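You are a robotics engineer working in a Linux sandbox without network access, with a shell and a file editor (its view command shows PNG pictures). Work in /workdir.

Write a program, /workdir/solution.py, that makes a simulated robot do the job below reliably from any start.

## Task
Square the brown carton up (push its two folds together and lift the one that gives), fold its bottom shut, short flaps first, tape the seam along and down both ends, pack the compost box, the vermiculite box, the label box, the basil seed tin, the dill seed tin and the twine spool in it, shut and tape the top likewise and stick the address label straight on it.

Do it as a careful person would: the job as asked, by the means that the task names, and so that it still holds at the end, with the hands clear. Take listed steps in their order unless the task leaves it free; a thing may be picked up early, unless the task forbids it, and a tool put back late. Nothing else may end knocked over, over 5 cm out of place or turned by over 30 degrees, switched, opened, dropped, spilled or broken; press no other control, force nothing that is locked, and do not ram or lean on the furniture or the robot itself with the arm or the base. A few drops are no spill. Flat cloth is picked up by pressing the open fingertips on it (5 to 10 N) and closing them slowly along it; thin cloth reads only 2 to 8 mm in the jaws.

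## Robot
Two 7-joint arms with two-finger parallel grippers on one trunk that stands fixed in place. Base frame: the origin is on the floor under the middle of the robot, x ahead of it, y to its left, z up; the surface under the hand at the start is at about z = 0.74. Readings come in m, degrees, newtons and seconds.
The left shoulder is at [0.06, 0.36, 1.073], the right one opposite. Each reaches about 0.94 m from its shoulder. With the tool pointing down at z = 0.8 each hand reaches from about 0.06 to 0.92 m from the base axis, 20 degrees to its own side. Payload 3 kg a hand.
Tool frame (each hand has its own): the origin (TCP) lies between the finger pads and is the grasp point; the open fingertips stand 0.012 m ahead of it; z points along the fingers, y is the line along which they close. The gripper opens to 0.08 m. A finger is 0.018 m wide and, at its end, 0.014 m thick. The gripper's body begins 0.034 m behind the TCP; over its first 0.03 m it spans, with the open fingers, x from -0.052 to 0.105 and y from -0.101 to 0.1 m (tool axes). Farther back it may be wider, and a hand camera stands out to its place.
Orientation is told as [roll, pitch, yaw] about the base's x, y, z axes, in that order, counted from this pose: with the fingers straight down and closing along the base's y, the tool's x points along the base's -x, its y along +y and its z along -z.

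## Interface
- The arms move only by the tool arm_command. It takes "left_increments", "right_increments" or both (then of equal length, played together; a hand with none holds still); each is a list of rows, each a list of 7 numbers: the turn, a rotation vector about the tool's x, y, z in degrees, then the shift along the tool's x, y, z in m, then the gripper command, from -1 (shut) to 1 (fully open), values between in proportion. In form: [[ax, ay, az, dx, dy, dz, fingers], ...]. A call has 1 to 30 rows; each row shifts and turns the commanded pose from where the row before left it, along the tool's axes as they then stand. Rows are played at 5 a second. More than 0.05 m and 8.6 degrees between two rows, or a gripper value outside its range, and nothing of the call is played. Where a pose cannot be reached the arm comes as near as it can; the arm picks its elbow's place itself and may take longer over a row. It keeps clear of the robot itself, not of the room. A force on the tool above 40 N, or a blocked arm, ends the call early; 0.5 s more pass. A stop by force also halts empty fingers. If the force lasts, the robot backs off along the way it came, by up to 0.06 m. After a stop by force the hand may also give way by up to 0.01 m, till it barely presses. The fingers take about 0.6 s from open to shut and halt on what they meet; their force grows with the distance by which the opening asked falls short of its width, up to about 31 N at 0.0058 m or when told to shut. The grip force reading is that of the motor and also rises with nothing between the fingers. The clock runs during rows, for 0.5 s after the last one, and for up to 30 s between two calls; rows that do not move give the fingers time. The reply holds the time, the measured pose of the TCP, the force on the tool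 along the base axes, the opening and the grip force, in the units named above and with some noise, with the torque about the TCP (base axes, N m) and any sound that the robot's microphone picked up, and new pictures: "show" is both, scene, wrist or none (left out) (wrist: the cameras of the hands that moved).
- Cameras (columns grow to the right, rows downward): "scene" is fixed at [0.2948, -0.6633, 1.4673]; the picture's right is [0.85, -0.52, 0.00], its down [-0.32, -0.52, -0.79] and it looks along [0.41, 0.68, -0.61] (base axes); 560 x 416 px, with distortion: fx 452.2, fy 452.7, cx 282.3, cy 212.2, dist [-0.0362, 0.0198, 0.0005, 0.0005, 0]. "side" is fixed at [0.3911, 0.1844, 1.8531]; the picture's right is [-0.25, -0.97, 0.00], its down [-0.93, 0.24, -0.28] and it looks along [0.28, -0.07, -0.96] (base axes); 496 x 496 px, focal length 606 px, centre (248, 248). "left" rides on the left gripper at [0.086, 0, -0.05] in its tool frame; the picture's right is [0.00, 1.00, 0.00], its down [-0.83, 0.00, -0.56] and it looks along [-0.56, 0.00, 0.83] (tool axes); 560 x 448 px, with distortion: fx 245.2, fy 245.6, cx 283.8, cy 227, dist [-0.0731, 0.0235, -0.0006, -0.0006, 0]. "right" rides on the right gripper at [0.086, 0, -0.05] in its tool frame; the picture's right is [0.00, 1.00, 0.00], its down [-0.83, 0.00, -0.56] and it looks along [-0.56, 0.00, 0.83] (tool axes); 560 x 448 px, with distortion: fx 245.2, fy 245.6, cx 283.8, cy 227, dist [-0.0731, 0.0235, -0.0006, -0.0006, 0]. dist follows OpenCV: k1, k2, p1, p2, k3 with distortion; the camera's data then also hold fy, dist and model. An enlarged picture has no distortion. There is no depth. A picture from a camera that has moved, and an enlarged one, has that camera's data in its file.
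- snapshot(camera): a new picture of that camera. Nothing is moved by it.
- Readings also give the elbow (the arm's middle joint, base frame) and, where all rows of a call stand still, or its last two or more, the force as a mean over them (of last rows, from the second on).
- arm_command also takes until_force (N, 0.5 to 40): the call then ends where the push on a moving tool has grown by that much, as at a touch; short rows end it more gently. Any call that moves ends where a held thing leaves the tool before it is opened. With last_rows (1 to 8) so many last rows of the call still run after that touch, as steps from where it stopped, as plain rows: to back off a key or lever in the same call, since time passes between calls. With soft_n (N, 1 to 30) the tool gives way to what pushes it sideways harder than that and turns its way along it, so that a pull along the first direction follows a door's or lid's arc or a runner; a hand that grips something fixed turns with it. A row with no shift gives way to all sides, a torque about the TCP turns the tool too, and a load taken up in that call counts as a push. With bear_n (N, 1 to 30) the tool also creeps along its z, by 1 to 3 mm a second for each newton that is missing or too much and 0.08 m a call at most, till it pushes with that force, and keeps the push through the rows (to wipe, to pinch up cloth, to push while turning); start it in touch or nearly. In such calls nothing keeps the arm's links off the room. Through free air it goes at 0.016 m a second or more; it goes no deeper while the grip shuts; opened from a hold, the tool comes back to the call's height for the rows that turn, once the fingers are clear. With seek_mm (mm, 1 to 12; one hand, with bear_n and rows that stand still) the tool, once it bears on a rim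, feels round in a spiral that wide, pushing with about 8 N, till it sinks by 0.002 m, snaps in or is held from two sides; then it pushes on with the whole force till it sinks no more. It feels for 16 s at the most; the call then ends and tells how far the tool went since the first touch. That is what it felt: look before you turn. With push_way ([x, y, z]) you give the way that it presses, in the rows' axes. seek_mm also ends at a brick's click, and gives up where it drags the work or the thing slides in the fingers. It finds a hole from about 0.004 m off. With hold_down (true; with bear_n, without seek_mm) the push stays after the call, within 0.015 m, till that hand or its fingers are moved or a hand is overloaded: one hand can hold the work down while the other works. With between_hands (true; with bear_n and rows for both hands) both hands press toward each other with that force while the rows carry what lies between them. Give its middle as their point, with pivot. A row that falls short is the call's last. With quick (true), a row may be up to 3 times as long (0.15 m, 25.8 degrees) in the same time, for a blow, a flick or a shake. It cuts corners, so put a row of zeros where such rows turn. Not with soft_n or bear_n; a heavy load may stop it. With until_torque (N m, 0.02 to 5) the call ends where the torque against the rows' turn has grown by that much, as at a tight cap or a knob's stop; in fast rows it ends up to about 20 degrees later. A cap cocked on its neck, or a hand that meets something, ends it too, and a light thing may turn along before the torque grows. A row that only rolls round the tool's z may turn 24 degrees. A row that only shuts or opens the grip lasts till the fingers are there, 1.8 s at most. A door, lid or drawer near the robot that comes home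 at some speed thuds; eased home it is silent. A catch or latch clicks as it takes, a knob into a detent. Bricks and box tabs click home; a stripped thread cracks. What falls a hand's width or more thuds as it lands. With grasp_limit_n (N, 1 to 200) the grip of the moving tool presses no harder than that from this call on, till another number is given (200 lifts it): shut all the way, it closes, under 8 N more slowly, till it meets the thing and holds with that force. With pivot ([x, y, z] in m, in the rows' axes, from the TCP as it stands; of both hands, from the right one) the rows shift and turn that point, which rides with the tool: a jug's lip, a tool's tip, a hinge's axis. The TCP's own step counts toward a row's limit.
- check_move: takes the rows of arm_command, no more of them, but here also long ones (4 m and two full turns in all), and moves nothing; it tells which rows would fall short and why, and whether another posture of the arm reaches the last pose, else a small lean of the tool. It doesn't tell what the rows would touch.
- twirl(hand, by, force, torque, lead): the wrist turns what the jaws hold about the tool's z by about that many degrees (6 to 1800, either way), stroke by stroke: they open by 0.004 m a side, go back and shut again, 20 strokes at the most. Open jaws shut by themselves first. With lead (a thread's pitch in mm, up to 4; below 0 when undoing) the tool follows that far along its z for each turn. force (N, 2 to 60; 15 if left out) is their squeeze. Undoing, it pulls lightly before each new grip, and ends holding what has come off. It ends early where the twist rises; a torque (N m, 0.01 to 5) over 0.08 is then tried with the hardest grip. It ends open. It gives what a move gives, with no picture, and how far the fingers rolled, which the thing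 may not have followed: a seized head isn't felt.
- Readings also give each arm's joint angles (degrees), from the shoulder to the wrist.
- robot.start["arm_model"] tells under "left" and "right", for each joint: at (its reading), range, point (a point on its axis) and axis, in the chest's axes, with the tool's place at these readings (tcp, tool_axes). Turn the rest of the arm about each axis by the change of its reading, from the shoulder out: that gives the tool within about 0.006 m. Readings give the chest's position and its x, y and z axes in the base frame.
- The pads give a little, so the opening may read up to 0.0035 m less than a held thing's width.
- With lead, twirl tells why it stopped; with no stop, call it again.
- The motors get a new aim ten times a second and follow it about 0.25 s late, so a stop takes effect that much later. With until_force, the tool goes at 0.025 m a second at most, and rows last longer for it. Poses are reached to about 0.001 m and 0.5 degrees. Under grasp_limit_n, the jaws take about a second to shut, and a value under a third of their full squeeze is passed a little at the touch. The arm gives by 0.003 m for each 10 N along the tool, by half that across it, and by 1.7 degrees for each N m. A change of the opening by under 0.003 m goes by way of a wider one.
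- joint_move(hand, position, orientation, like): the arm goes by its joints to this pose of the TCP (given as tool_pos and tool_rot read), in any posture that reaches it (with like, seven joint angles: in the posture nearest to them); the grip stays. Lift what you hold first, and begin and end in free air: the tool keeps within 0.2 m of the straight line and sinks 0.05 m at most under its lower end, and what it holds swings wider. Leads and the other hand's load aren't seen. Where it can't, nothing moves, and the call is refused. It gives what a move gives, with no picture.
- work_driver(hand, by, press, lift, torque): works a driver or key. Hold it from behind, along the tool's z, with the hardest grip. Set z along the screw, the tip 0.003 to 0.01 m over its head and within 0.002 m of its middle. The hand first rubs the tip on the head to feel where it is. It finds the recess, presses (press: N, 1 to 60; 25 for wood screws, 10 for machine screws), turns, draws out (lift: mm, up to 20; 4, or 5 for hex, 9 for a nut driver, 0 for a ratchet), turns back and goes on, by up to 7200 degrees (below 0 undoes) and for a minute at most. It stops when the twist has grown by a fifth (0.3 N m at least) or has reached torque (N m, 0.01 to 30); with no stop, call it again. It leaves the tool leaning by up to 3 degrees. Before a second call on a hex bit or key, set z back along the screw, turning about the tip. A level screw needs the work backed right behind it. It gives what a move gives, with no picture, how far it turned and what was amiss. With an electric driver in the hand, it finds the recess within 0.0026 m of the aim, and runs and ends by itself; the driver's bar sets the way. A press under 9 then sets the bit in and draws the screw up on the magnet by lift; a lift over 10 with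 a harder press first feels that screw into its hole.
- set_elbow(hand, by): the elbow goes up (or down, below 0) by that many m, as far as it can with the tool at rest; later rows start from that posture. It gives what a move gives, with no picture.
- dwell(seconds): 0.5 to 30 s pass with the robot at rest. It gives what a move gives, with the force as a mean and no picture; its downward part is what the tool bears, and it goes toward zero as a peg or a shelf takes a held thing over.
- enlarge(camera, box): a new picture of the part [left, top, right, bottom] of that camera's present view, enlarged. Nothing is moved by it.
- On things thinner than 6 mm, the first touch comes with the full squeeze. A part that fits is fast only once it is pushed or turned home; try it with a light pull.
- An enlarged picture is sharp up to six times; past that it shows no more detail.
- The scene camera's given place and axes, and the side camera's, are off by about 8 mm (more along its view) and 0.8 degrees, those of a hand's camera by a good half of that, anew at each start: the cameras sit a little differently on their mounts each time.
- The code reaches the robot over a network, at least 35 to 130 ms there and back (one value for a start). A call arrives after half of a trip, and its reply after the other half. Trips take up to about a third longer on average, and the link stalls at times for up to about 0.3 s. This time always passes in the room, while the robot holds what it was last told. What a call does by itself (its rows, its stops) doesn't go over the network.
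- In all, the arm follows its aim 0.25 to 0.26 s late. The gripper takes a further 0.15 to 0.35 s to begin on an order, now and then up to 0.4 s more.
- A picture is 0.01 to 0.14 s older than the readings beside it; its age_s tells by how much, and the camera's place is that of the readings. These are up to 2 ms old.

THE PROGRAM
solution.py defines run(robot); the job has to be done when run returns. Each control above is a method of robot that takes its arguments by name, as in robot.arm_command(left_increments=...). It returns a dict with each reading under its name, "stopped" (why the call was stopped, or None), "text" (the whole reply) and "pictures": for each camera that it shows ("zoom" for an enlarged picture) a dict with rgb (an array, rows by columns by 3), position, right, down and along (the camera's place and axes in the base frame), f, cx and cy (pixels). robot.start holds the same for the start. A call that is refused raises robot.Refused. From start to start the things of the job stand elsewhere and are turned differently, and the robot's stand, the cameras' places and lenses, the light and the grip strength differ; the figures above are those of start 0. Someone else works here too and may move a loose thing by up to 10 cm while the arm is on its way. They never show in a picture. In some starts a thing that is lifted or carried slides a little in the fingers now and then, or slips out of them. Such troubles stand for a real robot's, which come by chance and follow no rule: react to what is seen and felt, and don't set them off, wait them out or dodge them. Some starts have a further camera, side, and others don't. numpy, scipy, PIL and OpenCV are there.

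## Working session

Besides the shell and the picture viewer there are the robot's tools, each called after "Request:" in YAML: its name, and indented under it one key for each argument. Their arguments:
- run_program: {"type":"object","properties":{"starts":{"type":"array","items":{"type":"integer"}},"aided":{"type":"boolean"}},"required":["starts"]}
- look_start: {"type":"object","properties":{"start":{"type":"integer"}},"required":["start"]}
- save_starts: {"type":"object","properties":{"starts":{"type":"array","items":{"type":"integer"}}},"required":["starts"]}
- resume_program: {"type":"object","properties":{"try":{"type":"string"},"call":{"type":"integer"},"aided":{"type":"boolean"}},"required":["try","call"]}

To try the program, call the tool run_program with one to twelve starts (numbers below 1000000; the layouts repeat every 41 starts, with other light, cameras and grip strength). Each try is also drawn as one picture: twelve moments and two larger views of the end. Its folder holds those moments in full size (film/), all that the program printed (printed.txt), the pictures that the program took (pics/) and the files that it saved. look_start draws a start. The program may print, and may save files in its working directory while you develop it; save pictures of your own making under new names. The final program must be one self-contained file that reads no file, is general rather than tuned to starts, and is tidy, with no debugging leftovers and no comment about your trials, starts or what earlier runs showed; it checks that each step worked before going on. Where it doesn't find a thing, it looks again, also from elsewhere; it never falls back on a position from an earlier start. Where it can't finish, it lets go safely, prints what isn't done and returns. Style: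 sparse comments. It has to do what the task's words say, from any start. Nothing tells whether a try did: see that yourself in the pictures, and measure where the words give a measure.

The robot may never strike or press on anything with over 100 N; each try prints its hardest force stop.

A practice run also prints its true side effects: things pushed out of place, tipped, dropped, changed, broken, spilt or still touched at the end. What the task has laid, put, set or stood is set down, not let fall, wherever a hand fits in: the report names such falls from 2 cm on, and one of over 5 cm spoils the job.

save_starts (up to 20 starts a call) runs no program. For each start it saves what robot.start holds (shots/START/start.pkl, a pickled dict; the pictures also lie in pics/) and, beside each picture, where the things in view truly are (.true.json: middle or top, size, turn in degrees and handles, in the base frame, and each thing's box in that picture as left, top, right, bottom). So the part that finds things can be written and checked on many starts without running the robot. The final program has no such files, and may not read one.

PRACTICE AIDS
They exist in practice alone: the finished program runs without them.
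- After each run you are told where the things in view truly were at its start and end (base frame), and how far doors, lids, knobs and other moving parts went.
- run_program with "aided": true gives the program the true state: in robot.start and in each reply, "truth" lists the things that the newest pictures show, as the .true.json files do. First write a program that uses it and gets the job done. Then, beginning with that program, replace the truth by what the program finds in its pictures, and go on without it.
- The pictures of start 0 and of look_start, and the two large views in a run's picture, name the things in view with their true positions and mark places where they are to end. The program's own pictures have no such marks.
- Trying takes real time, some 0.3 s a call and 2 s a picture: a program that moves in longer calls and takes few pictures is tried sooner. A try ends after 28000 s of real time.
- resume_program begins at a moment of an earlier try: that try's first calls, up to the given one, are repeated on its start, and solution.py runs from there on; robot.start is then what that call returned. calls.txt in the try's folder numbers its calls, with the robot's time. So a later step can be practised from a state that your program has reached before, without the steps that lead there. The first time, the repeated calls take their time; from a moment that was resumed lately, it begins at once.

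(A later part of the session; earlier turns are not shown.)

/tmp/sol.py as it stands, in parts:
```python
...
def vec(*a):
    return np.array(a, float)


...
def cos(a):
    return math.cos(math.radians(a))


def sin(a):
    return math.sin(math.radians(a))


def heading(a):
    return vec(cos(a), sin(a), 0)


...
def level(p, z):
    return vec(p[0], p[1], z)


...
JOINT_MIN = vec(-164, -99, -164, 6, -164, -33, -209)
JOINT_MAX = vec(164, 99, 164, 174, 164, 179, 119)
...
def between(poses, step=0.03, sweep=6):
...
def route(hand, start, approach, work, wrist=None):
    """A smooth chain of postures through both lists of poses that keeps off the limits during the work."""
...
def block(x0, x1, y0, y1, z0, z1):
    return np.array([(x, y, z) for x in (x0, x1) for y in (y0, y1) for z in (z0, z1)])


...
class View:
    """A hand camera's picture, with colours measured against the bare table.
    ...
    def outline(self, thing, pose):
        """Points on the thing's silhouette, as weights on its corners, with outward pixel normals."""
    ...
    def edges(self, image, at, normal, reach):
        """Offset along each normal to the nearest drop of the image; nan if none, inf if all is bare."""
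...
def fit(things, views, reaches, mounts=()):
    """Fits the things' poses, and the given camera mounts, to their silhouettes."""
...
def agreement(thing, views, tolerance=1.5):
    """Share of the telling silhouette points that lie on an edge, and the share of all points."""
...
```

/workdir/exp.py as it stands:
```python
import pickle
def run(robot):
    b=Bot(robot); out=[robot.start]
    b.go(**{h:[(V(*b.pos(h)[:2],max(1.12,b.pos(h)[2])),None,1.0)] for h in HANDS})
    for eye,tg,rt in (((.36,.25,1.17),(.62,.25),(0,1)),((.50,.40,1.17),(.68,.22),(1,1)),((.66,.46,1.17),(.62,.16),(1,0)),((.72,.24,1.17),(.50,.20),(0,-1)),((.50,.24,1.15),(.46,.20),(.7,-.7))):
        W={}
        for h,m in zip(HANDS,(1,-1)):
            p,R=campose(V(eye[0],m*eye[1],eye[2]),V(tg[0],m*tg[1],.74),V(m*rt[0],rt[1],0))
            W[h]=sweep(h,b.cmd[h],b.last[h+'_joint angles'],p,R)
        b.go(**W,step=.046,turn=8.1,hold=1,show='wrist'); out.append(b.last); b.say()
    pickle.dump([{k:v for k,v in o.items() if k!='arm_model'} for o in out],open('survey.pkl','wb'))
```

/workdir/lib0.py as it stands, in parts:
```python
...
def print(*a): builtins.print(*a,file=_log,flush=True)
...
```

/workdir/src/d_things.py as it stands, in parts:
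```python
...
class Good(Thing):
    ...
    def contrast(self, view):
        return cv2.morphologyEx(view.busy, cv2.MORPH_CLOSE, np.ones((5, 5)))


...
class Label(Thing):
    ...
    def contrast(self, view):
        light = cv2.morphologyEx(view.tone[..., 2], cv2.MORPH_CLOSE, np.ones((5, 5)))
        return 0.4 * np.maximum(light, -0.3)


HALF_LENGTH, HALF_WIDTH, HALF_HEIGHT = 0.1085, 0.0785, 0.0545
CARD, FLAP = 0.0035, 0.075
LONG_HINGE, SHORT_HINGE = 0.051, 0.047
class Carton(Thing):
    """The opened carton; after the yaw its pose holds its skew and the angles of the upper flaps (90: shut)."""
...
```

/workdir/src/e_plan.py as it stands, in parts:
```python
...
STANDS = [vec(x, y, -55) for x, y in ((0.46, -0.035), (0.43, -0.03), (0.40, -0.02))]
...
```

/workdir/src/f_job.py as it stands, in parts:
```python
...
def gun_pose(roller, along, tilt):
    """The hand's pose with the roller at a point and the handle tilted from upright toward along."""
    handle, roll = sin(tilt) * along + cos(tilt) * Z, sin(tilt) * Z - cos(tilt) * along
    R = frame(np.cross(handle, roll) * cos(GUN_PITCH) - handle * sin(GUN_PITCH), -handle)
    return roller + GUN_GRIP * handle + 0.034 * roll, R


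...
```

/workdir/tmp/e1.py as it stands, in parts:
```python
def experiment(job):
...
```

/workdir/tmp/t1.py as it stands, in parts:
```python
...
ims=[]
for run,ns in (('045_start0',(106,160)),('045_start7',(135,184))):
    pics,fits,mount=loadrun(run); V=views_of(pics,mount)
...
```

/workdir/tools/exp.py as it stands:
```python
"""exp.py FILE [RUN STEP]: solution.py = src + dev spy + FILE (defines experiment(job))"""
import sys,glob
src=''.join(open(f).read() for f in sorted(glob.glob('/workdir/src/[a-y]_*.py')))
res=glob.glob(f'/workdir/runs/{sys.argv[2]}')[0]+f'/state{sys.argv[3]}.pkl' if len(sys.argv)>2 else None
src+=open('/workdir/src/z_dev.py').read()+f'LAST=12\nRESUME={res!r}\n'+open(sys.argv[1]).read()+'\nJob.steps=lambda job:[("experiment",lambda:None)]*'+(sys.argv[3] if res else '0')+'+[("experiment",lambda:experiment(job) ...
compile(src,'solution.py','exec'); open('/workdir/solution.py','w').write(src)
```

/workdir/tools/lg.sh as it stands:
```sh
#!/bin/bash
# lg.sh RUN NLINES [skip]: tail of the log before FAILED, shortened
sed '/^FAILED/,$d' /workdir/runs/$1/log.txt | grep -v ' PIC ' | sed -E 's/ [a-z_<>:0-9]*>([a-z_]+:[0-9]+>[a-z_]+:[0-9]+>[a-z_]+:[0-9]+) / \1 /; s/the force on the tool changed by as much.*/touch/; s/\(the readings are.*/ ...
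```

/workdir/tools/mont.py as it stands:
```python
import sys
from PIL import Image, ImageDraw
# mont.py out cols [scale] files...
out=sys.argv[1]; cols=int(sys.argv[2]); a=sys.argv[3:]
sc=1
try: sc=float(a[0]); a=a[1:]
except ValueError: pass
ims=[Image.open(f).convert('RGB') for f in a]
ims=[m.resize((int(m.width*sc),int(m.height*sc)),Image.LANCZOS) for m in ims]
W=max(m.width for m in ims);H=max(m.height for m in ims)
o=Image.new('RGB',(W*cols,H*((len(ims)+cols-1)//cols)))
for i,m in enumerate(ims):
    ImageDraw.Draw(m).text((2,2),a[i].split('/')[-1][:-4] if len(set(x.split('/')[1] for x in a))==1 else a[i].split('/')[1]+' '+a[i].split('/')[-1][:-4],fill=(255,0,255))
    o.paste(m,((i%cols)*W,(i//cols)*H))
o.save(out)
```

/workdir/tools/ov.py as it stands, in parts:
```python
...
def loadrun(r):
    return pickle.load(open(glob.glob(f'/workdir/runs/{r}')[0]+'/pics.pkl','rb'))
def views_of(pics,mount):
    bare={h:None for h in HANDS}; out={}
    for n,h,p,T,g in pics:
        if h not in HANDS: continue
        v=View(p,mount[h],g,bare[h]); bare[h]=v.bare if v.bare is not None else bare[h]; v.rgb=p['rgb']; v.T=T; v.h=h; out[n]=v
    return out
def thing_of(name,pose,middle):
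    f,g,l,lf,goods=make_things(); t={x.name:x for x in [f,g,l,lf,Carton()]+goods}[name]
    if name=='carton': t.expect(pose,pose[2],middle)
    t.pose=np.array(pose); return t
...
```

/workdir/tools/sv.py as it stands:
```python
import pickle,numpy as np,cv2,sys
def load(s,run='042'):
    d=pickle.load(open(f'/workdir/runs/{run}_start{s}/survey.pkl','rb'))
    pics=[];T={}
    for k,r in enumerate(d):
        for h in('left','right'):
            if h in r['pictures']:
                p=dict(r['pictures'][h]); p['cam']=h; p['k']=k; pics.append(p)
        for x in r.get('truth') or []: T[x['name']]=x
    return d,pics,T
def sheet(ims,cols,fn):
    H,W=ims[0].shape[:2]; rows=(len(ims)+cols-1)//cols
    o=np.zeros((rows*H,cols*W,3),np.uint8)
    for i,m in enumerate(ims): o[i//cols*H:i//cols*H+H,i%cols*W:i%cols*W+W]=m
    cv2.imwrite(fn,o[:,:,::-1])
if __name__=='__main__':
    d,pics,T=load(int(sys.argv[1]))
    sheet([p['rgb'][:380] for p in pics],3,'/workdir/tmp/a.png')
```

View /workdir/tmp/a.png

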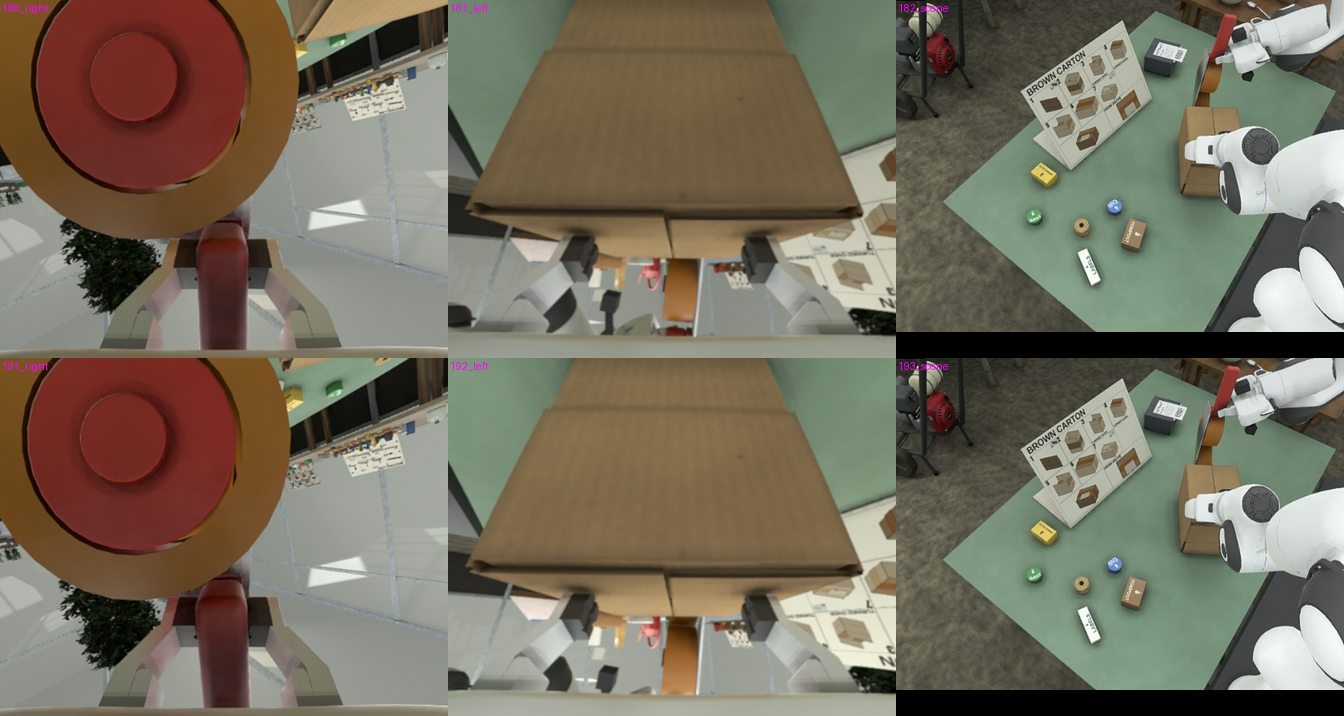

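```bash
cd /workdir
grep -v ' PIC ' runs/045_start9/log.txt | sed -E 's/ [a-z_<>:0-9]*>([a-z_]+:[0-9]+>[a-z_]+:[0-9]+) / \1 /; s/the force on the tool changed by as much.*/touch/; s/\(the readings are.*//' | sed -n '/===== 1/,$p' | head -24 | cut -c1-200; tools/lg.sh 045_start5 22
```

```text
===== 1 make room call 19
20 28.8 rest:980>travel:333 |l [0.399,0.398,1.08] F[-1.0,-0.1,0.9] g0.080 q[-7,-38,1,153,1,65,-97]
21 31.4 approach:1079>travel:333 |r [0.502,-0.255,0.849] F[-0.4,0.4,-0.1] g0.060 q[18,12,0,140,-40,40,-44]
    follow tape gun True [0.5261, -0.2962, 97.2671] [0.98, 0.93] err(mm,deg) [1.1, -1.2] 0.3 tilt 0 age 0 
23 32.4 put_aside:1152>take:1093 |r [0.501,-0.256,0.834] F[-0.3,0.2,0.6] g0.060 q[19,14,0,140,-42,38,-43]
24 35.5 put_aside:1152>take:1094 |r [0.501,-0.257,0.771] F[-0.5,-0.3,-0.6] g0.060 q[20,24,-3,137,-48,32,-35]
25 38.1 take:1095>grip:277 |r [0.501,-0.257,0.771] F[-0.7,-0.6,2.9] g0.022 q[20,24,-2,137,-48,32,-36]
26 39.6 put_aside:1152>take:1099 |r [0.501,-0.256,0.84] F[0.3,0.0,-4.0] g0.022 q[18,13,0,140,-41,39,-44]
27 43.1 set_down:1117>travel:333 |r [0.396,-0.421,0.831] F[-0.5,-0.2,-2.2] g0.022 q[1,0,-9,162,-68,27,-40]
28 44.1 put_aside:1153>set_down:1118 |r [0.397,-0.42,0.8] F[-0.6,0.1,25.0] g0.022 q[1,8,-10,159,-76,24,-32]
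29 45.0 put_aside:1153>set_down:1119 |r [0.396,-0.42,0.799] F[-0.6,0.5,-1.1] g0.022 q[1,8,-9,159,-76,24,-32] 
      ! ["stopped in row 1 (right hand): touch
30 47.0 set_down:1121>grip:277 |r [0.396,-0.421,0.799] F[-0.2,-0.2,0.0] g0.060 q[1,8,-10,159,-77,23,-31]
31 48.4 put_aside:1153>set_down:1123 |r [0.396,-0.421,0.867] F[-0.4,0.0,-0.6] g0.060 q[1,-8,-9,165,-59,30,-51]
    follow tape gun True [0.3911, -0.4558, 79.7357] [0.99, 0.79] err(mm,deg) [1.1, -0.8] 0.7 tilt 0 age 0 
33 52.8 approach:1079>travel:333 |l [0.467,0.083,0.872] F[0.1,0.3,0.2] g0.060 q[-6,14,38,139,-16,32,29] |r [0.698,0.02,0.877] F[-0.5,0.1,0.1] g0.060 q[24,47,9,77,-8,56,-129]
    follow flat carton True [0.5832, 0.0516, 163.6326] [0.85, 0.81] err(mm,deg) [-0.1, 0.6] 0.6 tilt 0 age 0 
36 54.5 bring_flat:1222>drag:1158 |l [0.466,0.085,0.776] F[0.5,1.5,-0.5] g0.060 q[5,28,24,136,-33,22,42] |r [0.698,0.016,0.775] F[0.6,0.3,-0.1] g0.060 q[26,58,7,74,-7,49,-130]
37 56.0 bring_flat:1222>drag:1161 |l [0.466,0.085,0.762] F[-1.5,-0.6,2.0] g0.060 q[6,30,22,135,-35,20,43] 
      ! ["stopped in row 1 (left hand): touch
38 57.4 bring_flat:1222>drag:1161 |r [0.698,0.016,0.764] F[0.1,-0.1,-0.1] g0.060 q[26,59,7,74,-8,48,-130] 
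      ! ["stopped in row 1 (right hand): touch
39 60.6 bring_flat:1222>drag:1163 |l [0.412,0.082,0.764] F[1.1,0.1,5.3] g0.060 q[2,28,29,142,-46,18,12] |r [0.529,-0.124,0.763] F[1.2,0.6,3.2] g0.060 q[28,30,-1,130,3,19,-95]
40 62.2 bring_flat:1222>drag:1164 |l [0.408,0.083,0.871] F[0.6,0.1,0.2] g0.060 q[-19,8,55,148,-15,28,-11] |r [0.528,-0.122,0.871] F[-0.8,-0.8,0.5] g0.060 q[28,15,-1,132,1,32,-94]
      ! ["stopped in row 1 (right hand): touch
49 74.0 attempt:1616>square_up:1282 |l [0.424,0.13,0.754] F[-1.3,11.5,0.9] g0.060 q[14,25,16,150,3,3,-65] |r [0.426,-0.221,0.788] F[-0.1,-11.3,1.0] g0.041 q[-1,16,23,152,66,13,-44]
50 77.0 attempt:1616>square_up:1282 |l [0.423,0.13,0.755] F[-0.6,7.1,-1.6] g0.060 q[-3,28,29,151,4,-2,-71] |r [0.425,-0.194,0.856] F[0.4,-6.6,3.0] g0.040 q[2,2,22,156,53,22,-25]
51 79.5 attempt:1616>square_up:1282 |l [0.424,0.13,0.756] F[0.2,3.7,-2.4] g0.060 q[-28,40,45,152,-4,-8,-78] |r [0.425,-0.146,0.892] F[0.4,-3.5,2.7] g0.040 q[4,-3,27,154,26,25,7]
52 83.3 attempt:1616>square_up:1282 |l [0.423,0.148,0.757] F[0.6,2.8,0.4] g0.060 q[-32,40,45,154,-6,-7,-80] |r [0.424,-0.074,0.908] F[-0.2,-2.9,11.8] g0.040 q[6,1,32,147,10,28,29]
53 84.6 attempt:1616>square_up:1283 |l [0.421,0.181,0.875] F[0.3,0.1,-0.3] g0.060 q[-77,28,88,162,-5,12,-76]
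54 87.3 square_up:1285>rest:980>travel:333 |l [0.399,0.401,1.081] F[0.4,0.3,-0.9] g0.060 q[-137,52,138,150,-33,76,-67]
55 88.5 rest:982>untwist:337>steer:298 |l [0.4,0.399,1.081] F[-0.5,-0.7,-0.3] g0.060 q[-124,63,130,149,-43,84,-57]
56 91.8 attempt:1616>square_up:1286>overbend:1299 |r [0.423,0.024,0.869] F[-0.2,0.9,2.6] g0.040 q[17,18,28,132,-16,33,58]
57 99.4 square_up:1286>overbend:1300>wait:284 |l [0.4,0.4,1.08] F[-0.3,0.1,0.4] g0.060 q[-124,63,130,149,-43,84,-57] |r [0.423,0.024,0.869] F[-0.3,0.7,2.0] g0.040 q[17,18,28,132,-16,33,58]
58 103.3 attempt:1616>square_up:1286>overbend:1301 |r [0.425,-0.079,0.911] F[0.0,0.3,18.3] g0.040 q[6,0,31,148,11,29,27]
59 104.5 attempt:1616>square_up:1286>overbend:1302 |r [0.424,-0.082,0.913] F[0.6,0.4,0.7] g0.040 q[6,-1,31,148,13,29,26]
60 105.5 attempt:1616>square_up:1286>overbend:1303 |r [0.424,-0.125,0.962] F[0.3,-0.1,-0.4] g0.040 q[6,-13,27,150,19,38,17]
61 109.0 square_up:1288>measure:1058>travel:333 |l [0.425,0.203,1.116] F[-0.7,0.1,0.5] g0.080 q[-102,50,131,142,-28,70,-42] |r [0.421,-0.186,1.117] F[-1.0,-0.3,0.0] g0.080 q[18,-31,3,143,14,64,-75]
    follow carton True [0.4235, 0.0028, -89.4859, 1.9841, 0.0, 0.0, 0.0, 0.0] [0.97, 0.74] err(mm,deg) [0.5, -0.2] -0.5 tilt 0 age 0 bbf=0 btf=0 bw=92 ltf=0 lw=88 rbf=0 rtf=-0 rw=88
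      cpu 0.3
===== 3 stand it on end call 63
64 111.0 attempt:1616>stand_up:1345>tumble:1323 |l [0.425,0.203,1.116] F[-0.3,0.1,-0.3] g0.020 q[-102,50,131,142,-28,70,-42] |r [0.421,-0.186,1.117] F[0.1,-0.2,-0.2] g0.020 q[18,-31,3,143,14,64,-75]
65 112.9 stand_up:1345>tumble:1325>steer:298 |l [0.407,0.172,1.007] F[0.5,-0.8,0.3] g0.020 q[-102,53,117,164,-69,36,-22]
   REFUSED stand_up:1345>tumble:1325>steer:298 joint_move it found no way there; nothing moved
66 114.3 attempt:1620>let_go:1601 |l [0.408,0.172,1.057] F[0.2,0.0,-0.5] g0.020 q[-102,60,125,161,-61,46,-25]
67 115.6 attempt:1620>let_go:1601 |r [0.422,-0.187,1.167] F[0.6,-0.3,0.6] g0.020 q[18,-32,2,137,13,71,-74]
```

```bash
cd /workdir; cat > tmp/t2.py <<'E'
import sys; sys.path.insert(0,'tools')
from ov import *
import ov
cases=[]
for run in ('045_start0','045_start7','044_start0','044_start6','044_start9'):
    try: pics,fits,mount=loadrun(run)
    except Exception as e: print(run,e); continue
    V=views_of(pics,mount); seen=set()
    for n,k,name,ok,pose,mid in fits:
        if name=='carton' and mid!=HALF_WIDTH and n not in seen:
            seen.add(n); vs=[V[m] for m in V if m<=n][-k:]
            T={x['name']:x for v in vs for x in v.T}
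            side='top' if mid==HALF_HEIGHT else 'bottom'
            g=lambda s:[T[k]['now'] for k in T if k in [f'brown carton {a} {side} flap' for a in s]]
            cases.append((run,n,vs,np.array(pose),mid,g(('left','right')),g(('front','back'))))
P=dict(sw=0.004,lw=0.0,sh=0.004,span_s=0.072,span_l=0.104,flap_l=0.075,flap_s=0.075,reach_l=0.075,reach_s=0.105,lh=0.0)
def shape(self,pose):
    skew=math.tan(math.radians(pose[3])); rim=self.middle+LONG_HINGE; low=max(0,rim-0.104) if self.middle<HALF_WIDTH else 0
    parts=[block(-0.105,0.105,-0.0785,0.0785,low,rim-P['lw']),block(-0.1085,0.1085,-0.075,0.075,low+0.004,rim-P['sw'])]
    for out,angle,reach,span,z,F in zip((-X,X,-Y,Y),pose[4:],[P['reach_s']]*2+[P['reach_l']]*2,[P['span_s']]*2+[P['span_l']]*2,rim-vec(P['sh'],P['sh'],P['lh'],P['lh']),[P['flap_s']]*2+[P['flap_l']]*2):
        axes=vec(cos(angle)*Z-sin(angle)*out,np.cross(Z,out),sin(angle)*Z+cos(angle)*out)
        parts.append(reach*out+z*Z+block(0,F,-span,span,0,CARD)@axes)
    return [p@vec((1,0,0),(skew,1,0),(0,0,1)) for p in parts]
def score(v=False):
    tot=[]
    for run,n,vs,pose,mid,s,l in cases:
        t=thing_of('carton',pose,mid)
        if s: t.pose[4:6]=np.mean(s)
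        if l: t.pose[6:]=np.mean(l)
        fit([t],vs,(6,3)); r=[]
        for w in vs:
            _,at,nn=w.outline(t,t.pose); o=w.edges(t.contrast(w),at,nn,8); r+=list(np.minimum(np.abs(o[~np.isnan(o)]),2.5)**2)
        tot.append(np.mean(r))
        if v: print(run,n,s,l,t.pose[2:].round(1),np.round(agreement(t,vs),2),round(tot[-1],2))
    return np.mean(tot)
print('old',score(True)); Carton.shape=shape; best=score(); print('new',best)
for rnd in range(2):
  for k in P:
    for d in (0.0015,-0.0015):
        P[k]+=d; s=score()
        if s<best-0.004: best=s; print(k,round(P[k],4),round(s,3)); break
        P[k]-=d
score(True); print(P)
E
time python3 tmp/t2.py
```

```text
045_start0 78 [0.0, 0.1] [0.0, 0.2] [-55.2   0.1   1.7  -2.   -0.4   0.8] [1.  0.7] 0.22
045_start0 85 [0.1, 0.0] [-35.0, -34.6] [-55.6  -0.1   1.5  -1.1 -35.1 -35.2] [0.92 0.67] 0.61
045_start0 93 [86.0, 85.5] [-34.6, -35.0] [-55.7  -0.6  85.8  85.8 -35.  -35.1] [0.91 0.75] 0.76
045_start0 101 [86.7, 86.7] [46.8, 47.4] [-56.2  -1.3  86.7  86.7  48.3  47.5] [0.93 0.86] 0.6
045_start0 164 [90.1, 90.1] [90.3, 90.3] [-56.3  -1.3  90.1  90.1  98.1  96.6] [0.95 0.9 ] 0.58
045_start0 188 [-0.0, 0.0] [1.3, 0.0] [-55.4  -0.3   4.2   2.1   1.3   3.9] [0.95 0.82] 0.52
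045_start0 196 [0.0, -0.0] [-72.6, -73.1] [-55.4  -0.5   3.8   2.6 -74.7 -75.8] [0.86 0.74] 1.09
045_start0 271 [0.0, -0.0] [-72.6, -73.0] [-56.1  -0.7   3.8   2.6 -73.9 -73.8] [0.83 0.75] 1.08
045_start0 279 [51.0, 50.7] [-72.5, -73.0] [-57.4  -1.2  57.4  53.7 -73.5 -73.8] [0.65 0.6 ] 1.81
045_start7 107 [0.2, 0.0] [0.0, 0.2] [-55.3  -0.1   0.9  -1.7  -0.6   0.5] [0.98 0.72] 0.29
045_start7 114 [0.0, 0.2] [-34.8, -35.0] [-55.7  -0.4   0.9  -1.2 -36.1 -34.6] [0.96 0.73] 0.44
045_start7 122 [88.3, 88.5] [-35.0, -34.8] [-55.9  -0.9  88.4  88.4 -35.4 -35.1] [0.98 0.83] 0.52
045_start7 130 [88.4, 88.3] [47.6, 47.7] [-56.2  -0.5  88.4  88.4  48.4  48.5] [0.94 0.9 ] 0.46
044_start0 74 [0.0, 0.2] [0.0, 0.2] [-55.    1.    1.1  -1.7   0.6   0.5] [0.99 0.67] 0.28
044_start0 81 [0.2, 0.0] [-34.7, -35.0] [-55.4   0.6   1.4  -1.  -34.8 -34.7] [0.9  0.64] 0.71
044_start0 89 [77.6, 78.0] [-35.0, -34.7] [-55.8  -1.1  77.8  77.8 -35.  -34.8] [0.92 0.75] 0.72
044_start9 74 [0.0, 0.0] [0.0, 0.1] [-54.3   0.5   0.7  -1.3   0.4   0.3] [0.95 0.76] 0.48
044_start9 81 [0.0, 0.0] [-34.5, -35.0] [-54.4  -0.1   1.1  -1.5 -34.3 -35.4] [0.95 0.76] 0.47
044_start9 89 [77.6, 78.3] [-34.5, -35.0] [-54.1  -1.2  77.9  77.9 -34.9 -35.3] [0.94 0.79] 0.54
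old 0.6415319708835406
new 0.5764863732989273
lw 0.0015 0.566
sh 0.0055 0.543
span_l 0.1025 0.46
flap_l 0.0765 0.387
lh 0.0015 0.368
reach_l 0.0765 0.339
reach_s 0.1065 0.323
045_start0 78 [0.0, 0.1] [0.0, 0.2] [-55.1   0.9   1.2   0.4   0.9   2.1] [1.   0.69] 0.18
045_start0 85 [0.1, 0.0] [-35.0, -34.6] [-55.7   0.5   1.   -0.8 -33.  -33.3] [0.97 0.7 ] 0.37
045_start0 93 [86.0, 85.5] [-34.6, -35.0] [-55.8   0.2  85.8  95.6 -32.9 -33.3] [0.97 0.82] 0.34
045_start0 101 [86.7, 86.7] [46.8, 47.4] [-56.2  -0.3  99.2  95.8  48.1  47.5] [0.98 0.91] 0.38
045_start0 164 [90.1, 90.1] [90.3, 90.3] [-56.1  -0.3  97.7  81.2  92.1  92.1] [0.97 0.92] 0.35
045_start0 188 [-0.0, 0.0] [1.3, 0.0] [-55.3  -0.1   3.4   2.2   2.6   4.8] [0.94 0.78] 0.41
045_start0 196 [0.0, -0.0] [-72.6, -73.1] [-55.2  -0.2   3.1   2.5 -72.  -72. ] [0.97 0.84] 0.28
045_start0 271 [0.0, -0.0] [-72.6, -73.0] [-55.8  -0.2   3.1   2.3 -72.2 -72.5] [0.99 0.88] 0.2
045_start0 279 [51.0, 50.7] [-72.5, -73.0] [-56.3  -0.1  64.7  64.6 -72.6 -72.8] [0.85 0.78] 0.65
045_start7 107 [0.2, 0.0] [0.0, 0.2] [-55.2   0.3   0.9   0.6   0.8   1.8] [0.98 0.72] 0.27
045_start7 114 [0.0, 0.2] [-34.8, -35.0] [-55.7   0.1   0.4  -0.3 -33.7 -33. ] [0.99 0.74] 0.25
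045_start7 122 [88.3, 88.5] [-35.0, -34.8] [-55.9  -0.2 100.9  84.4 -33.2 -33.3] [0.99 0.84] 0.21
045_start7 130 [88.4, 88.3] [47.6, 47.7] [-56.1   0.5  97.8  93.   48.   48.4] [0.96 0.91] 0.32
044_start0 74 [0.0, 0.2] [0.0, 0.2] [-54.9   1.7   0.7   0.6   1.8   1.6] [0.98 0.67] 0.24
044_start0 81 [0.2, 0.0] [-34.7, -35.0] [-55.5   1.3   0.8  -0.4 -32.9 -32.7] [0.95 0.67] 0.44
044_start0 89 [77.6, 78.0] [-35.0, -34.7] [-55.8  -0.4 100.7  94.5 -33.  -32.8] [0.97 0.83] 0.25
044_start9 74 [0.0, 0.0] [0.0, 0.1] [-54.2   0.9   0.9   0.6   1.5   1.6] [0.96 0.76] 0.37
044_start9 81 [0.0, 0.0] [-34.5, -35.0] [-54.5   0.5   0.7  -1.1 -32.3 -33.5] [0.97 0.77] 0.29
044_start9 89 [77.6, 78.3] [-34.5, -35.0] [-54.2  -0.5  91.2  74.1 -33.  -33.4] [0.97 0.81] 0.33
{'sw': 0.004, 'lw': 0.0015, 'sh': 0.0055, 'span_s': 0.072, 'span_l': 0.1025, 'flap_l': 0.0765, 'flap_s': 0.075, 'reach_l': 0.0765, 'reach_s': 0.1065, 'lh': 0.0015}
real	0m48.018s
user	0m47.454s
sys	0m0.560s
```

```bash
cd /workdir; cat > tmp/t1.py <<'E'
import sys; sys.path.insert(0,'tools')
from ov import *
pics,fits,mount=loadrun('045_start7'); V=views_of(pics,mount); bare=V[135].bare
p2,_,m2=loadrun('047_start7')
vs=[View(p[2],m2['right'],0.022,bare) for p in p2 if p[1]=='right'][:1]
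pics,fits,mount=loadrun('045_start0'); vs.append(views_of(pics,mount)[106])
ims=[]
for v in vs:
    t=v.tone
    for im in ((t[...,0]+t[...,1])*150,(t[...,0]+t[...,2]+1.5)*90):
        ims.append(np.repeat(np.clip(im,0,255).astype(np.uint8)[...,None],3,2))
sheet(ims,2,'tmp/a.png')
t=vs[0].tone
print((t[95,[60,52,48,45,42,39,36,33,28,20]]).round(2).T); print(t[[225,232,236,239,242,245,248,255],180].round(2).T)
t=vs[1].tone; print(t[152,[190,184,181,179,177,175,172,165]].round(2).T)
E
python3 tmp/t1.py
```

```text
[[ 1.09  1.1   1.    0.67  0.89  0.68  0.51  0.52  0.53  0.53]
 [-0.04 -0.03 -0.04 -0.07 -0.67 -0.88 -0.65 -0.69 -0.69 -0.68]
 [-1.24 -1.26 -1.18 -1.24 -2.29 -1.59 -0.71 -0.71 -0.7  -0.71]]
[[ 0.95  0.94  0.97  0.85  0.69  0.47  0.48  0.47]
 [ 0.04  0.05 -0.07 -0.17 -0.31 -0.3  -0.31 -0.3 ]
 [-1.2  -1.16 -1.31 -1.42 -1.28 -0.75 -0.75 -0.76]]
[[ 0.65  0.68  0.73  0.99  0.84  0.38  0.39  0.41]
 [ 0.1   0.09  0.09 -0.03 -0.45 -0.11 -0.17 -0.23]
 [-0.18 -0.22 -0.3  -1.1  -1.45 -0.05  0.06  0.03]]
```

View /workdir/tmp/a.png

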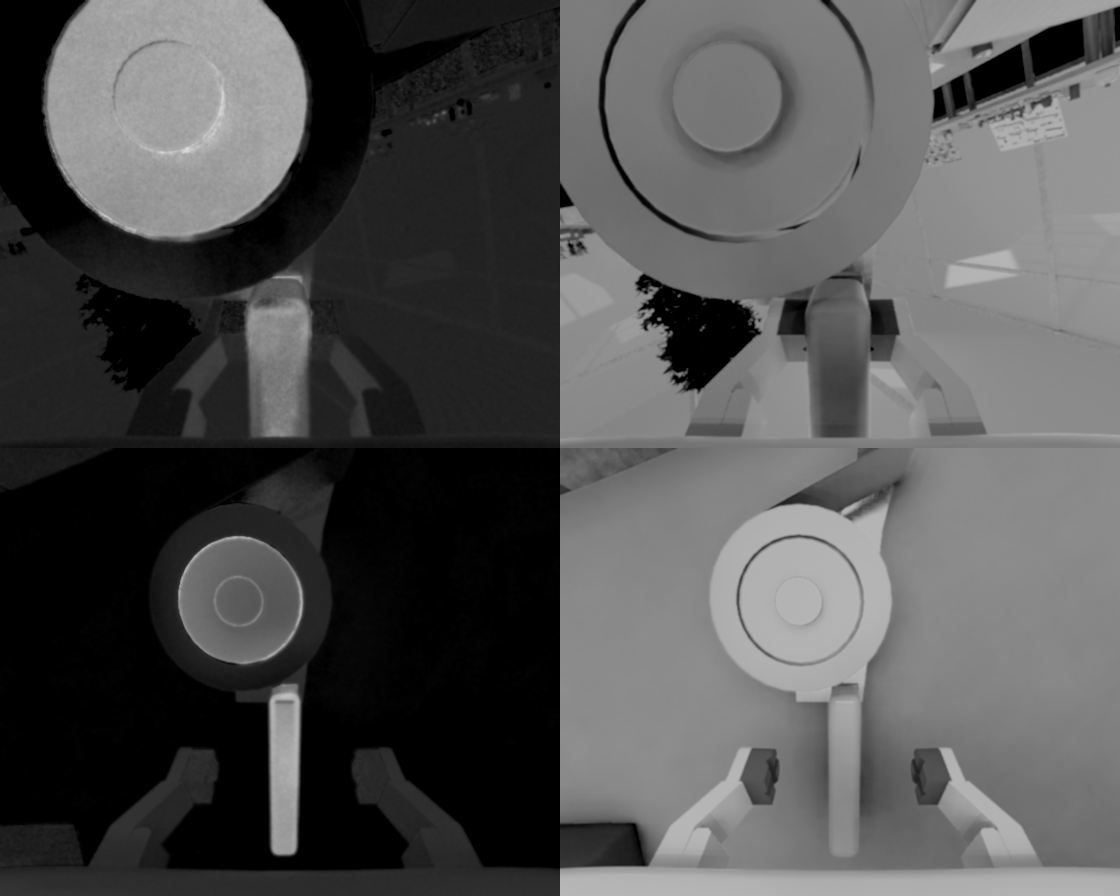

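```bash
cd /workdir; cat > tmp/t1.py <<'E'
import sys,glob; sys.path.insert(0,'tools')
exec(''.join(open(f).read() for f in sorted(glob.glob('/workdir/src/[a-f]_*.py'))))
for stand in (STANDS[0],STANDS[2]):
  for ztop in (0.9205,0.849):
    for t0 in (-15,-30,-45):
        u=heading(-56); top=level(stand,ztop); first,last=top+HALF_LENGTH*u,top-HALF_LENGTH*u
        at=lambda e,a,up,t: gun_pose(e-a*u+up*Z,-u,t)
        work=between([at(first,-0.05,-0.05,t0),at(first,-0.012,-0.05,t0),at(first,-0.012,0.012,t0),at(first,0.07,0.012,-10),at(first,.14,.012,15),at(last,0,.012,40),at(last,.012,0,65),at(last,.012,-.058,65),at(last,.012,-.06,40)])
        try:
            ch=np.array(route('right',[-88,70,90,145,-125,15,60],[work[0]]*6,work,-125))[6:]
            m=np.minimum(ch-JOINT_MIN,JOINT_MAX-ch).min(0)
            print(stand[:2],ztop,t0,ch[0].round(),ch[len(ch)//3].round(),'margins',m.round())
        except Failed as e: print(stand,ztop,t0,e)
E
python3 tmp/t1.py; python3 - <<'E'
import pickle,glob
for n in range(0,44,1):
    s=pickle.load(open(f'/workdir/shots/{n}/start.pkl','rb')) if n<1 else None
print([k for k in pickle.load(open('/workdir/shots/0/start.pkl','rb'))])
E
cat tools/mock.py
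```

```text
[ 0.46  -0.035] 0.9205 -15 [ -83.   67.   84.  134. -132.    7.   74.] [ -76.   62.  109.  149. -128.   39.   83.] margins [78. 29. 49. 24. 29. 40. 36.]
[ 0.46  -0.035] 0.9205 -30 [ -79.   66.   74.  127. -122.   -7.   74.] [ -79.   63.  106.  148. -129.   33.   83.] margins [80. 28. 49. 24. 34. 26. 36.]
[ 0.46  -0.035] 0.9205 -45 [ -72.   69.   67.  113. -139.  -20.  101.] [ -81.   64.  103.  146. -128.   26.   83.] margins [81. 26. 49. 24. 25. 13. 18.]
[ 0.46  -0.035] 0.849 -15 [ -81.   78.   77.  133. -144.   11.   74.] [ -71.   69.   97.  152. -143.   44.   86.] margins [82. 17. 60. 21. 18. 44. 30.]
[ 0.46  -0.035] 0.849 -30 [ -77.   77.   69.  123. -139.   -4.   80.] [ -74.   74.   94.  150. -143.   39.   83.] margins [83. 18. 60. 21. 20. 29. 30.]
[ 0.46  -0.035] 0.849 -45 [ -70.   78.   61.  111. -136.  -19.   89.] [ -77.   75.   92.  148. -142.   32.   83.] margins [84. 17. 60. 21. 21. 14. 30.]
[ 0.4  -0.02] 0.9205 -15 [ -91.   70.   89.  146. -136.   13.   77.] [ -79.   60.  117.  157. -126.   43.   89.] margins [71. 26. 40. 17. 26. 46. 30.]
[ 0.4  -0.02] 0.9205 -30 [ -88.   71.   79.  138. -132.    0.   80.] [ -83.   63.  114.  156. -127.   37.   89.] margins [73. 25. 40. 17. 26. 33. 30.]
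[ 0.4  -0.02] 0.9205 -45 [ -82.   72.   69.  129. -130.  -13.   86.] [ -86.   64.  110.  155. -128.   30.   89.] margins [75. 21. 40. 17. 31. 20. 30.]
[ 0.4  -0.02] 0.849 -15 [ -88.   81.   78.  145. -147.   18.   74.] [ -73.   63.  104.  159. -141.   48.   95.] margins [75. 15. 54. 15. 14. 51. 24.]
[ 0.4  -0.02] 0.849 -30 [ -86.   81.   71.  135. -144.    3.   80.] [ -77.   69.  100.  159. -143.   43.   92.] margins [76. 15. 54. 15. 16. 36. 24.]
[ 0.4  -0.02] 0.849 -45 [ -81.   82.   63.  126. -135.  -11.   80.] [ -81.   74.   96.  157. -144.   38.   89.] margins [77. 12. 54. 15. 18. 22. 24.]
['stopped', 'text', 't', 'left_tool_pos', 'left_tool_rot', 'left_contact_force', 'left_ft_torque', 'left_finger_gap', 'left_gripper_force', 'left_joint angles', 'left_elbow', 'right_tool_pos', 'right_tool_rot', 'right_contact_force', 'right_ft_torque', 'right_finger_gap', 'right_gripper_force', 'right_joint angles', 'right_elbow', 'chest position', 'chest axes', 'pictures', 'arm_model']
"""Offline kinematic mock: python errors, reach, clearances. usage: mock.py [-v] [-fast] N.."""
import sys,glob,pickle,time,traceback,os
import numpy as np
src=''.join(open(f).read() for f in sorted(glob.glob('/workdir/src/[a-y]_*.py')))
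open('/tmp/sol.py','w').write(src); exec(compile(src,'/tmp/sol.py','exec'))
np.set_printoptions(precision=3,suppress=True,linewidth=170)
ST=pickle.load(open('/workdir/shots/0/start.pkl','rb')); AM=ST['arm_model']
def fkp(h,q):
    m=AM[h]; R=np.eye(3); t=vec(0,0,1.073); P=[]
    for i in range(7):
        a=unit(m['axis'][i]); p=np.array(m['point'][i]); P.append(R@p+t)
        Q=turn(a,q[i]-m['at'][i]); t=t+R@(p-Q@p); R=R@Q
    return np.array(P)
COL={'flat carton':(150,110,70),'carton':(150,110,70),'tape gun':(170,40,35),'address label':(235,235,235),'leaflet':(205,200,180),'compost box':(150,110,70),'vermiculite box':(210,180,50),'label box':(225,225,225),'basil seed tin':(50,130,60),'dill seed tin':(50,90,170),'twine spool':(160,120,75)}
class Mock:
    class Refused(Exception): pass
    def __init__(s,lay,verbose):
        s.lay,s.tab=lay; s.v=verbose; s.n=0; s.t=0; s.job=None; s.notes={}; s.held={}
        s.p={h:vec(*ST[h+'_tool_pos']) for h in HANDS}; s.R={h:DOWN.copy() for h in HANDS}; s.q={h:vec(*ST[h+'_joint angles']) for h in HANDS}
        s.g={h:.08 for h in HANDS}; s.F={h:np.zeros(3) for h in HANDS}; s.start=s.reply(); s.ob={}
    def reply(s,stopped=None,text=''):
        s.n+=1; o=dict(t=s.t,stopped=stopped,text=text,pictures={})
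        for h in HANDS:
            o.update({h+'_tool_pos':s.p[h].tolist(),h+'_tool_rot':Rotation.from_matrix(s.R[h]@DOWN.T).as_euler('xyz',degrees=True).tolist(),h+'_contact_force':s.F[h].tolist(),h+'_ft_torque':[0,0,0],h+'_finger_gap':s.g[h],h+'_joint angles':s.q[h].tolist(),h+'_gripper_force':0})
        return o
    def site(s):
        f=sys._getframe(); out=[]
        while f:
            if f.f_code.co_filename=='/tmp/sol.py' and isinstance(f.f_locals.get('self'),Job): out.append(f)
            f=f.f_back
        return out
    def note(s,kind,val,extra=''):
        k=('>'.join(f'{f.f_code.co_name}:{f.f_lineno}' for f in s.site()[::-1] if f.f_code.co_name not in('look','attempt'))[-60:],kind)
        if k not in s.notes or val<s.notes[k][0]: s.notes[k]=(val,extra,s.n)
    def check(s,h):
        j=s.job; p,R=s.p[h],s.R[h]; names=[f.f_code.co_name for f in s.site()]
        pts=hand_points(s.g[h]); pts=p+pts[pts[:,2]>-.2]@R.T; P=fkp(h,s.q[h])
        arm=np.vstack([np.linspace(P[3],P[5],8),np.linspace(P[5],p-.16*R[:,2],4)])
        for t in s.world():
            if t.name in s.held.values() : continue
            key=(t.name,tuple(t.pose))
            if key not in s.ob: s.ob[key]=[ConvexHull(placed(b+(np.arange(len(b))%2)[:,None]*vec(0,0,1e-4),t.pose)).equations for b in t.bodies()]
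            d=min((pts@E[:,:3].T+E[:,3]).max(1).min() for E in s.ob[key]); a=min((arm@E[:,:3].T+E[:,3]).max(1).min() for E in s.ob[key])-.055
            box=t.name in('carton','flat carton'); transit=any(n in('look','rest') for n in names) or sys._getframe(3).f_code.co_name in('fly','steer') or sys._getframe(2).f_code.co_name=='steer'
            mine=any(f.f_locals.get('thing') is t for f in s.site()) or t.name=='address label' and 'stick_label' in names and h=='right'
            if (d<.008 and not (box and not transit) and not (mine and not transit)) : s.note(f'{h} hand near {t.name}',d)
            if a<(-.01 if box else .01): s.note(f'{h} ARM near {t.name}',a)
        if h in s.held and s.held[h]=='tape gun':
            G=np.vstack(j.gun.bodies()); hp,hR,_=hand_pose(vec(0,0,0),GUN_GRASP); G=(placed(G,vec(0,0,0))-hp)@hR@R.T+p
            for t in s.world():
                if t is j.gun or t.name=='carton' and sys._getframe(2).f_code.co_name!='steer' and sys._getframe(3).f_code.co_name!='fly': continue
                d=min((G@E[:,:3].T+E[:,3]).max(1).min() for E in s.ob[(t.name,tuple(t.pose))])
                if d<.01: s.note(f'GUN near {t.name}',d)
        o=OTHER[h]; Po=fkp(o,s.q[o]); oa=np.vstack([np.linspace(Po[3],Po[5],8),np.linspace(Po[5],s.p[o]-.07*s.R[o][:,2],5)])
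        d=np.linalg.norm(np.vstack([arm,p-.07*R[:,2]])[:,None]-oa,axis=-1).min()
        if d<.13: s.note('arms close',d)
        if pts[:,2].min()<TABLE-.006: s.note(f'{h} under table',pts[:,2].min()-TABLE)
    def track(s,h,p,R,like=None):
        q,m=postures(h,p,R)
        if not len(q): s.note(f'{h} UNREACHABLE',-1,p); return False
        d=np.abs(q-(s.q[h] if like is None else like)); i=np.argmin((d**2).sum(1)/100 if like is not None else (d[:,3:]**2).sum(1)/400+(20/(m+2))**2+(q[:,2]/40)**2+(q[:,4]/120)**2)
        if d[i,6]>100 and like is None: s.note(f'{h} JUMP',-d[i].max(),(p,s.q[h].round(),q[i].round()))
        if m.max()<5: s.note(f'{h} margin',m.max(),(p,q[i].round()))
        s.q[h]=q[i]; s.p[h]=p; s.R[h]=R; return True
    def arm_command(s,**kw):
        rows={h:kw[h+'_increments'] for h in HANDS if h+'_increments' in kw}; n={len(r) for r in rows.values()}
        assert len(n)==1 and 1<=min(n)<=30,n
        import json; json.dumps(kw)
        fr=s.site(); name=fr[0].f_code.co_name; stop=None; text=''
        for h,rs in rows.items():
            for r in rs:
                assert len(r)==7 and dist(r[:3])<=8.6 and dist(r[3:6])<=.05 and -1<=r[6]<=1,r
        for i in range(min(n)):
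            for h,rs in rows.items():
                r=rs[i]; g=(r[6]+1)*.04
                if g<.001 and name=='take': s.held[h]=fr[0].f_locals['thing'].name; s.w=fr[0].f_locals['grasp'].width-.001
                if g>.001: s.held.pop(h,None)
                s.g[h]=s.w if h in s.held else g
                if dist(r[:6])>0:
                    if not s.track(h,s.p[h]+s.R[h]@r[3:6],s.R[h]@Rotation.from_rotvec(r[:3],degrees=True).as_matrix()): return s.reply()
                    s.check(h)
            s.t+=.2 if 'until_force' not in kw else max(.2,dist(r[3:6])/.025)
        s.t+=.7
        if 'until_force' in kw and name!='take':
            back={'set_down':.006,'drag':.01,'square_up':.005 if kw['until_force']<3 else .009,'tape':.022,'pack_one':0}.get(name,0)
            s.p[h]=s.p[h]-back*unit(s.R[h]@r[3:6]); stop='changed by as much as was asked'
        for h in HANDS: s.F[h]=np.zeros(3)
        if name=='tumble' and 'u' in fr[0].f_locals and 'gap' in fr[0].f_locals and 'squeeze' not in fr[0].f_locals: u=fr[0].f_locals['u']; s.F={'right':7*u,'left':-7*u}
        if name=='tumble' and 'squeeze' in fr[0].f_locals and min(n)>12: s.job.carton.pose=vec(5,5,*s.job.carton.pose[2:])
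        return s.reply(stop,'heard: snap' if name=='tape' else '')
    def joint_move(s,hand,position,orientation,like):
        R=Rotation.from_euler('xyz',orientation,degrees=True).as_matrix()@DOWN
        s.track(hand,vec(*position),R,vec(*like)); s.check(hand); s.t+=2.5; return s.reply()
    def dwell(s,seconds): s.t+=seconds; return s.reply()
    def world(s):
        j=s.job; out=[]
        for t in [j.flat if j.carton.pose is None else j.carton,j.gun,j.label,j.leaflet]+[g for g in j.goods if g not in j.packed]:
            if t.pose is None:
                import copy; t=copy.copy(t); t.pose=s.lay[t.name]
            out.append(t)
        return out
    def snapshot(s,camera):
        h=camera; A=(s.R[h]@CAMERA_AXES).T
        pic=dict(position=s.p[h]+s.R[h]@CAMERA,right=A[0],down=A[1],along=A[2],f=245.2,fy=245.6,cx=283.8,cy=227,dist=[-0.0731,0.0235,-0.0006,-0.0006,0],rgb=np.full((448,560,3),(120,150,125),np.uint8))
        if not FAST:
            v=View(pic,np.zeros(9),.08,None); im=pic['rgb']
            for t in sorted(s.world(),key=lambda t:-dist(t.centre(),v.eye)):
                for b in t.shape(t.pose):
                    c=placed(b,t.pose); c=(c[:,None,None]+(c[None,:,None]-c[:,None,None])*vec(0,.25,.5)[:,None]).reshape(-1,3); c=c[v.local(c)[:,2]>.03]
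                    if len(c)>3:
                        px=v.pixels(c); cv2.fillConvexPoly(im,(px[hull(px)]*16).astype(np.int32),COL[t.name],cv2.LINE_AA,4)
            s.lastpic=im
        s.n+=1; return dict(pictures={h:pic},text='')
if __name__=='__main__':
    FAST='-slow' not in sys.argv; V='-v' in sys.argv
    _follow,_find,_fit=follow,find,fit
    for n in [int(a) for a in sys.argv[1:] if a[0]!='-']:
        lay=pickle.load(open(f'/workdir/tmp/lays/{n}.pkl','rb')); m=Mock(lay,V); job=m.job=Job(m); t0=time.time()
        def find(t,*a,**k):
            if t.pose is None: t.pose=lay[0][t.name].copy()
            return True
        def follow(t,views):
            if not FAST and t.name=='carton':
                p=t.pose.copy(); ok=_follow(t,views); print('   follow',ok,t.pose-p,agreement(t,views)); t.pose=p
            return True
        if FAST: agreement=lambda *a:(1,1)
        def fit(*a,**k):
            if not FAST and len(a)==3: _fit(*a)
        bare_cells=lambda v:np.c_[lay[1],np.full(len(lay[1]),TABLE)]
        if os.path.exists('/workdir/tools/mockpatch.py'): exec(open('/workdir/tools/mockpatch.py').read())
        try:
            for name,step in job.steps():
                step()
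                if V: print('  ',name,m.n,round(m.t))
            if hasattr(job,'finish'): job.finish()
            print(n,'done',m.n,'calls',round(m.t),'s; cpu',round(time.time()-t0))
        except Failed as e: print(n,'FAILED',name,e,[f'{f.name}:{f.lineno}' for f in traceback.extract_tb(e.__traceback__)][1:])
        except Exception: print(n,'CRASH',traceback.format_exc()[-900:])
        for k,v in m.notes.items(): print('    ',v[2],*k,round(v[0],3),v[1] if V else '')
```

```bash
cd /workdir; ls shots/1/pics; python3 tools/mont.py tmp/a.png 2 1.15 shots/{1,19,31,33}/pics/*scene.png; python3 - <<'E'
import json,glob
for n in (1,19,31,33):
    T={}
    for f in glob.glob(f'/workdir/shots/{n}/pics/*.true.json'):
        d=json.load(open(f)); d=d if isinstance(d,list) else d.get('things',d)
        for x in d: T[x['name']]=x
    print(n,[(k,[round(a,2) for a in (v.get('centre') or v.get('top'))[:2]],v.get('yaw')) for k,v in T.items() if 'flap' not in k and 'wall' not in k and 'inside' not in k])
E
```

```text
000_left.json
000_left.png
000_left.true.json
000_right.json
000_right.png
000_right.true.json
000_scene.json
000_scene.png
000_scene.true.json
000_side.json
000_side.png
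000_side.true.json
1 [('brown carton', [0.69, 0.1], 92.0), ('compost box', [0.8, -0.12], 89.0), ('vermiculite box', [0.65, -0.1], -99.0), ('label box', [0.59, -0.21], 18.0), ('basil seed tin', [0.73, -0.21], 179.0), ('dill seed tin', [0.34, -0.25], 66.0), ('twine spool', [0.59, -0.4], 51.0), ('address label', [0.46, 0.45], 110.0), ('leaflet', [0.39, 0.08], 92.0), ('label feeder', [0.44, 0.45], 110.0)]
19 [('brown carton', [0.74, 0.06], 88.0), ('compost box', [0.62, -0.15], 82.0), ('vermiculite box', [0.85, -0.17], -156.0), ('label box', [0.68, -0.34], 95.0), ('basil seed tin', [0.77, -0.3], 166.0), ('dill seed tin', [0.57, -0.29], 176.0), ('twine spool', [0.7, -0.12], -27.0), ('address label', [0.38, 0.39], 88.0), ('leaflet', [0.39, 0.06], 100.0), ('red tape gun', [0.74, 0.46], 90.0)]
31 [('brown carton', [0.71, 0.05], 88.0), ('compost box', [0.82, -0.16], 104.0), ('vermiculite box', [0.71, -0.17], 122.0), ('label box', [0.69, -0.34], 172.0), ('basil seed tin', [0.79, -0.28], -154.0), ('dill seed tin', [0.57, -0.2], 73.0), ('twine spool', [0.62, -0.11], 50.0), ('address label', [0.55, 0.41], 71.0), ('leaflet', [0.46, 0.09], 90.0), ('label feeder', [0.52, 0.42], 71.0)]
33 [('brown carton', [0.59, 0.01], 1.0), ('compost box', [0.78, -0.22], 76.0), ('vermiculite box', [0.59, -0.38], -164.0), ('label box', [0.4, -0.2], -76.0), ('basil seed tin', [0.68, -0.23], -162.0), ('dill seed tin', [0.51, -0.25], -114.0), ('twine spool', [0.38, -0.31], -122.0), ('address label', [0.43, 0.4], 76.0), ('leaflet', [0.36, 0.08], 90.0)]
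```

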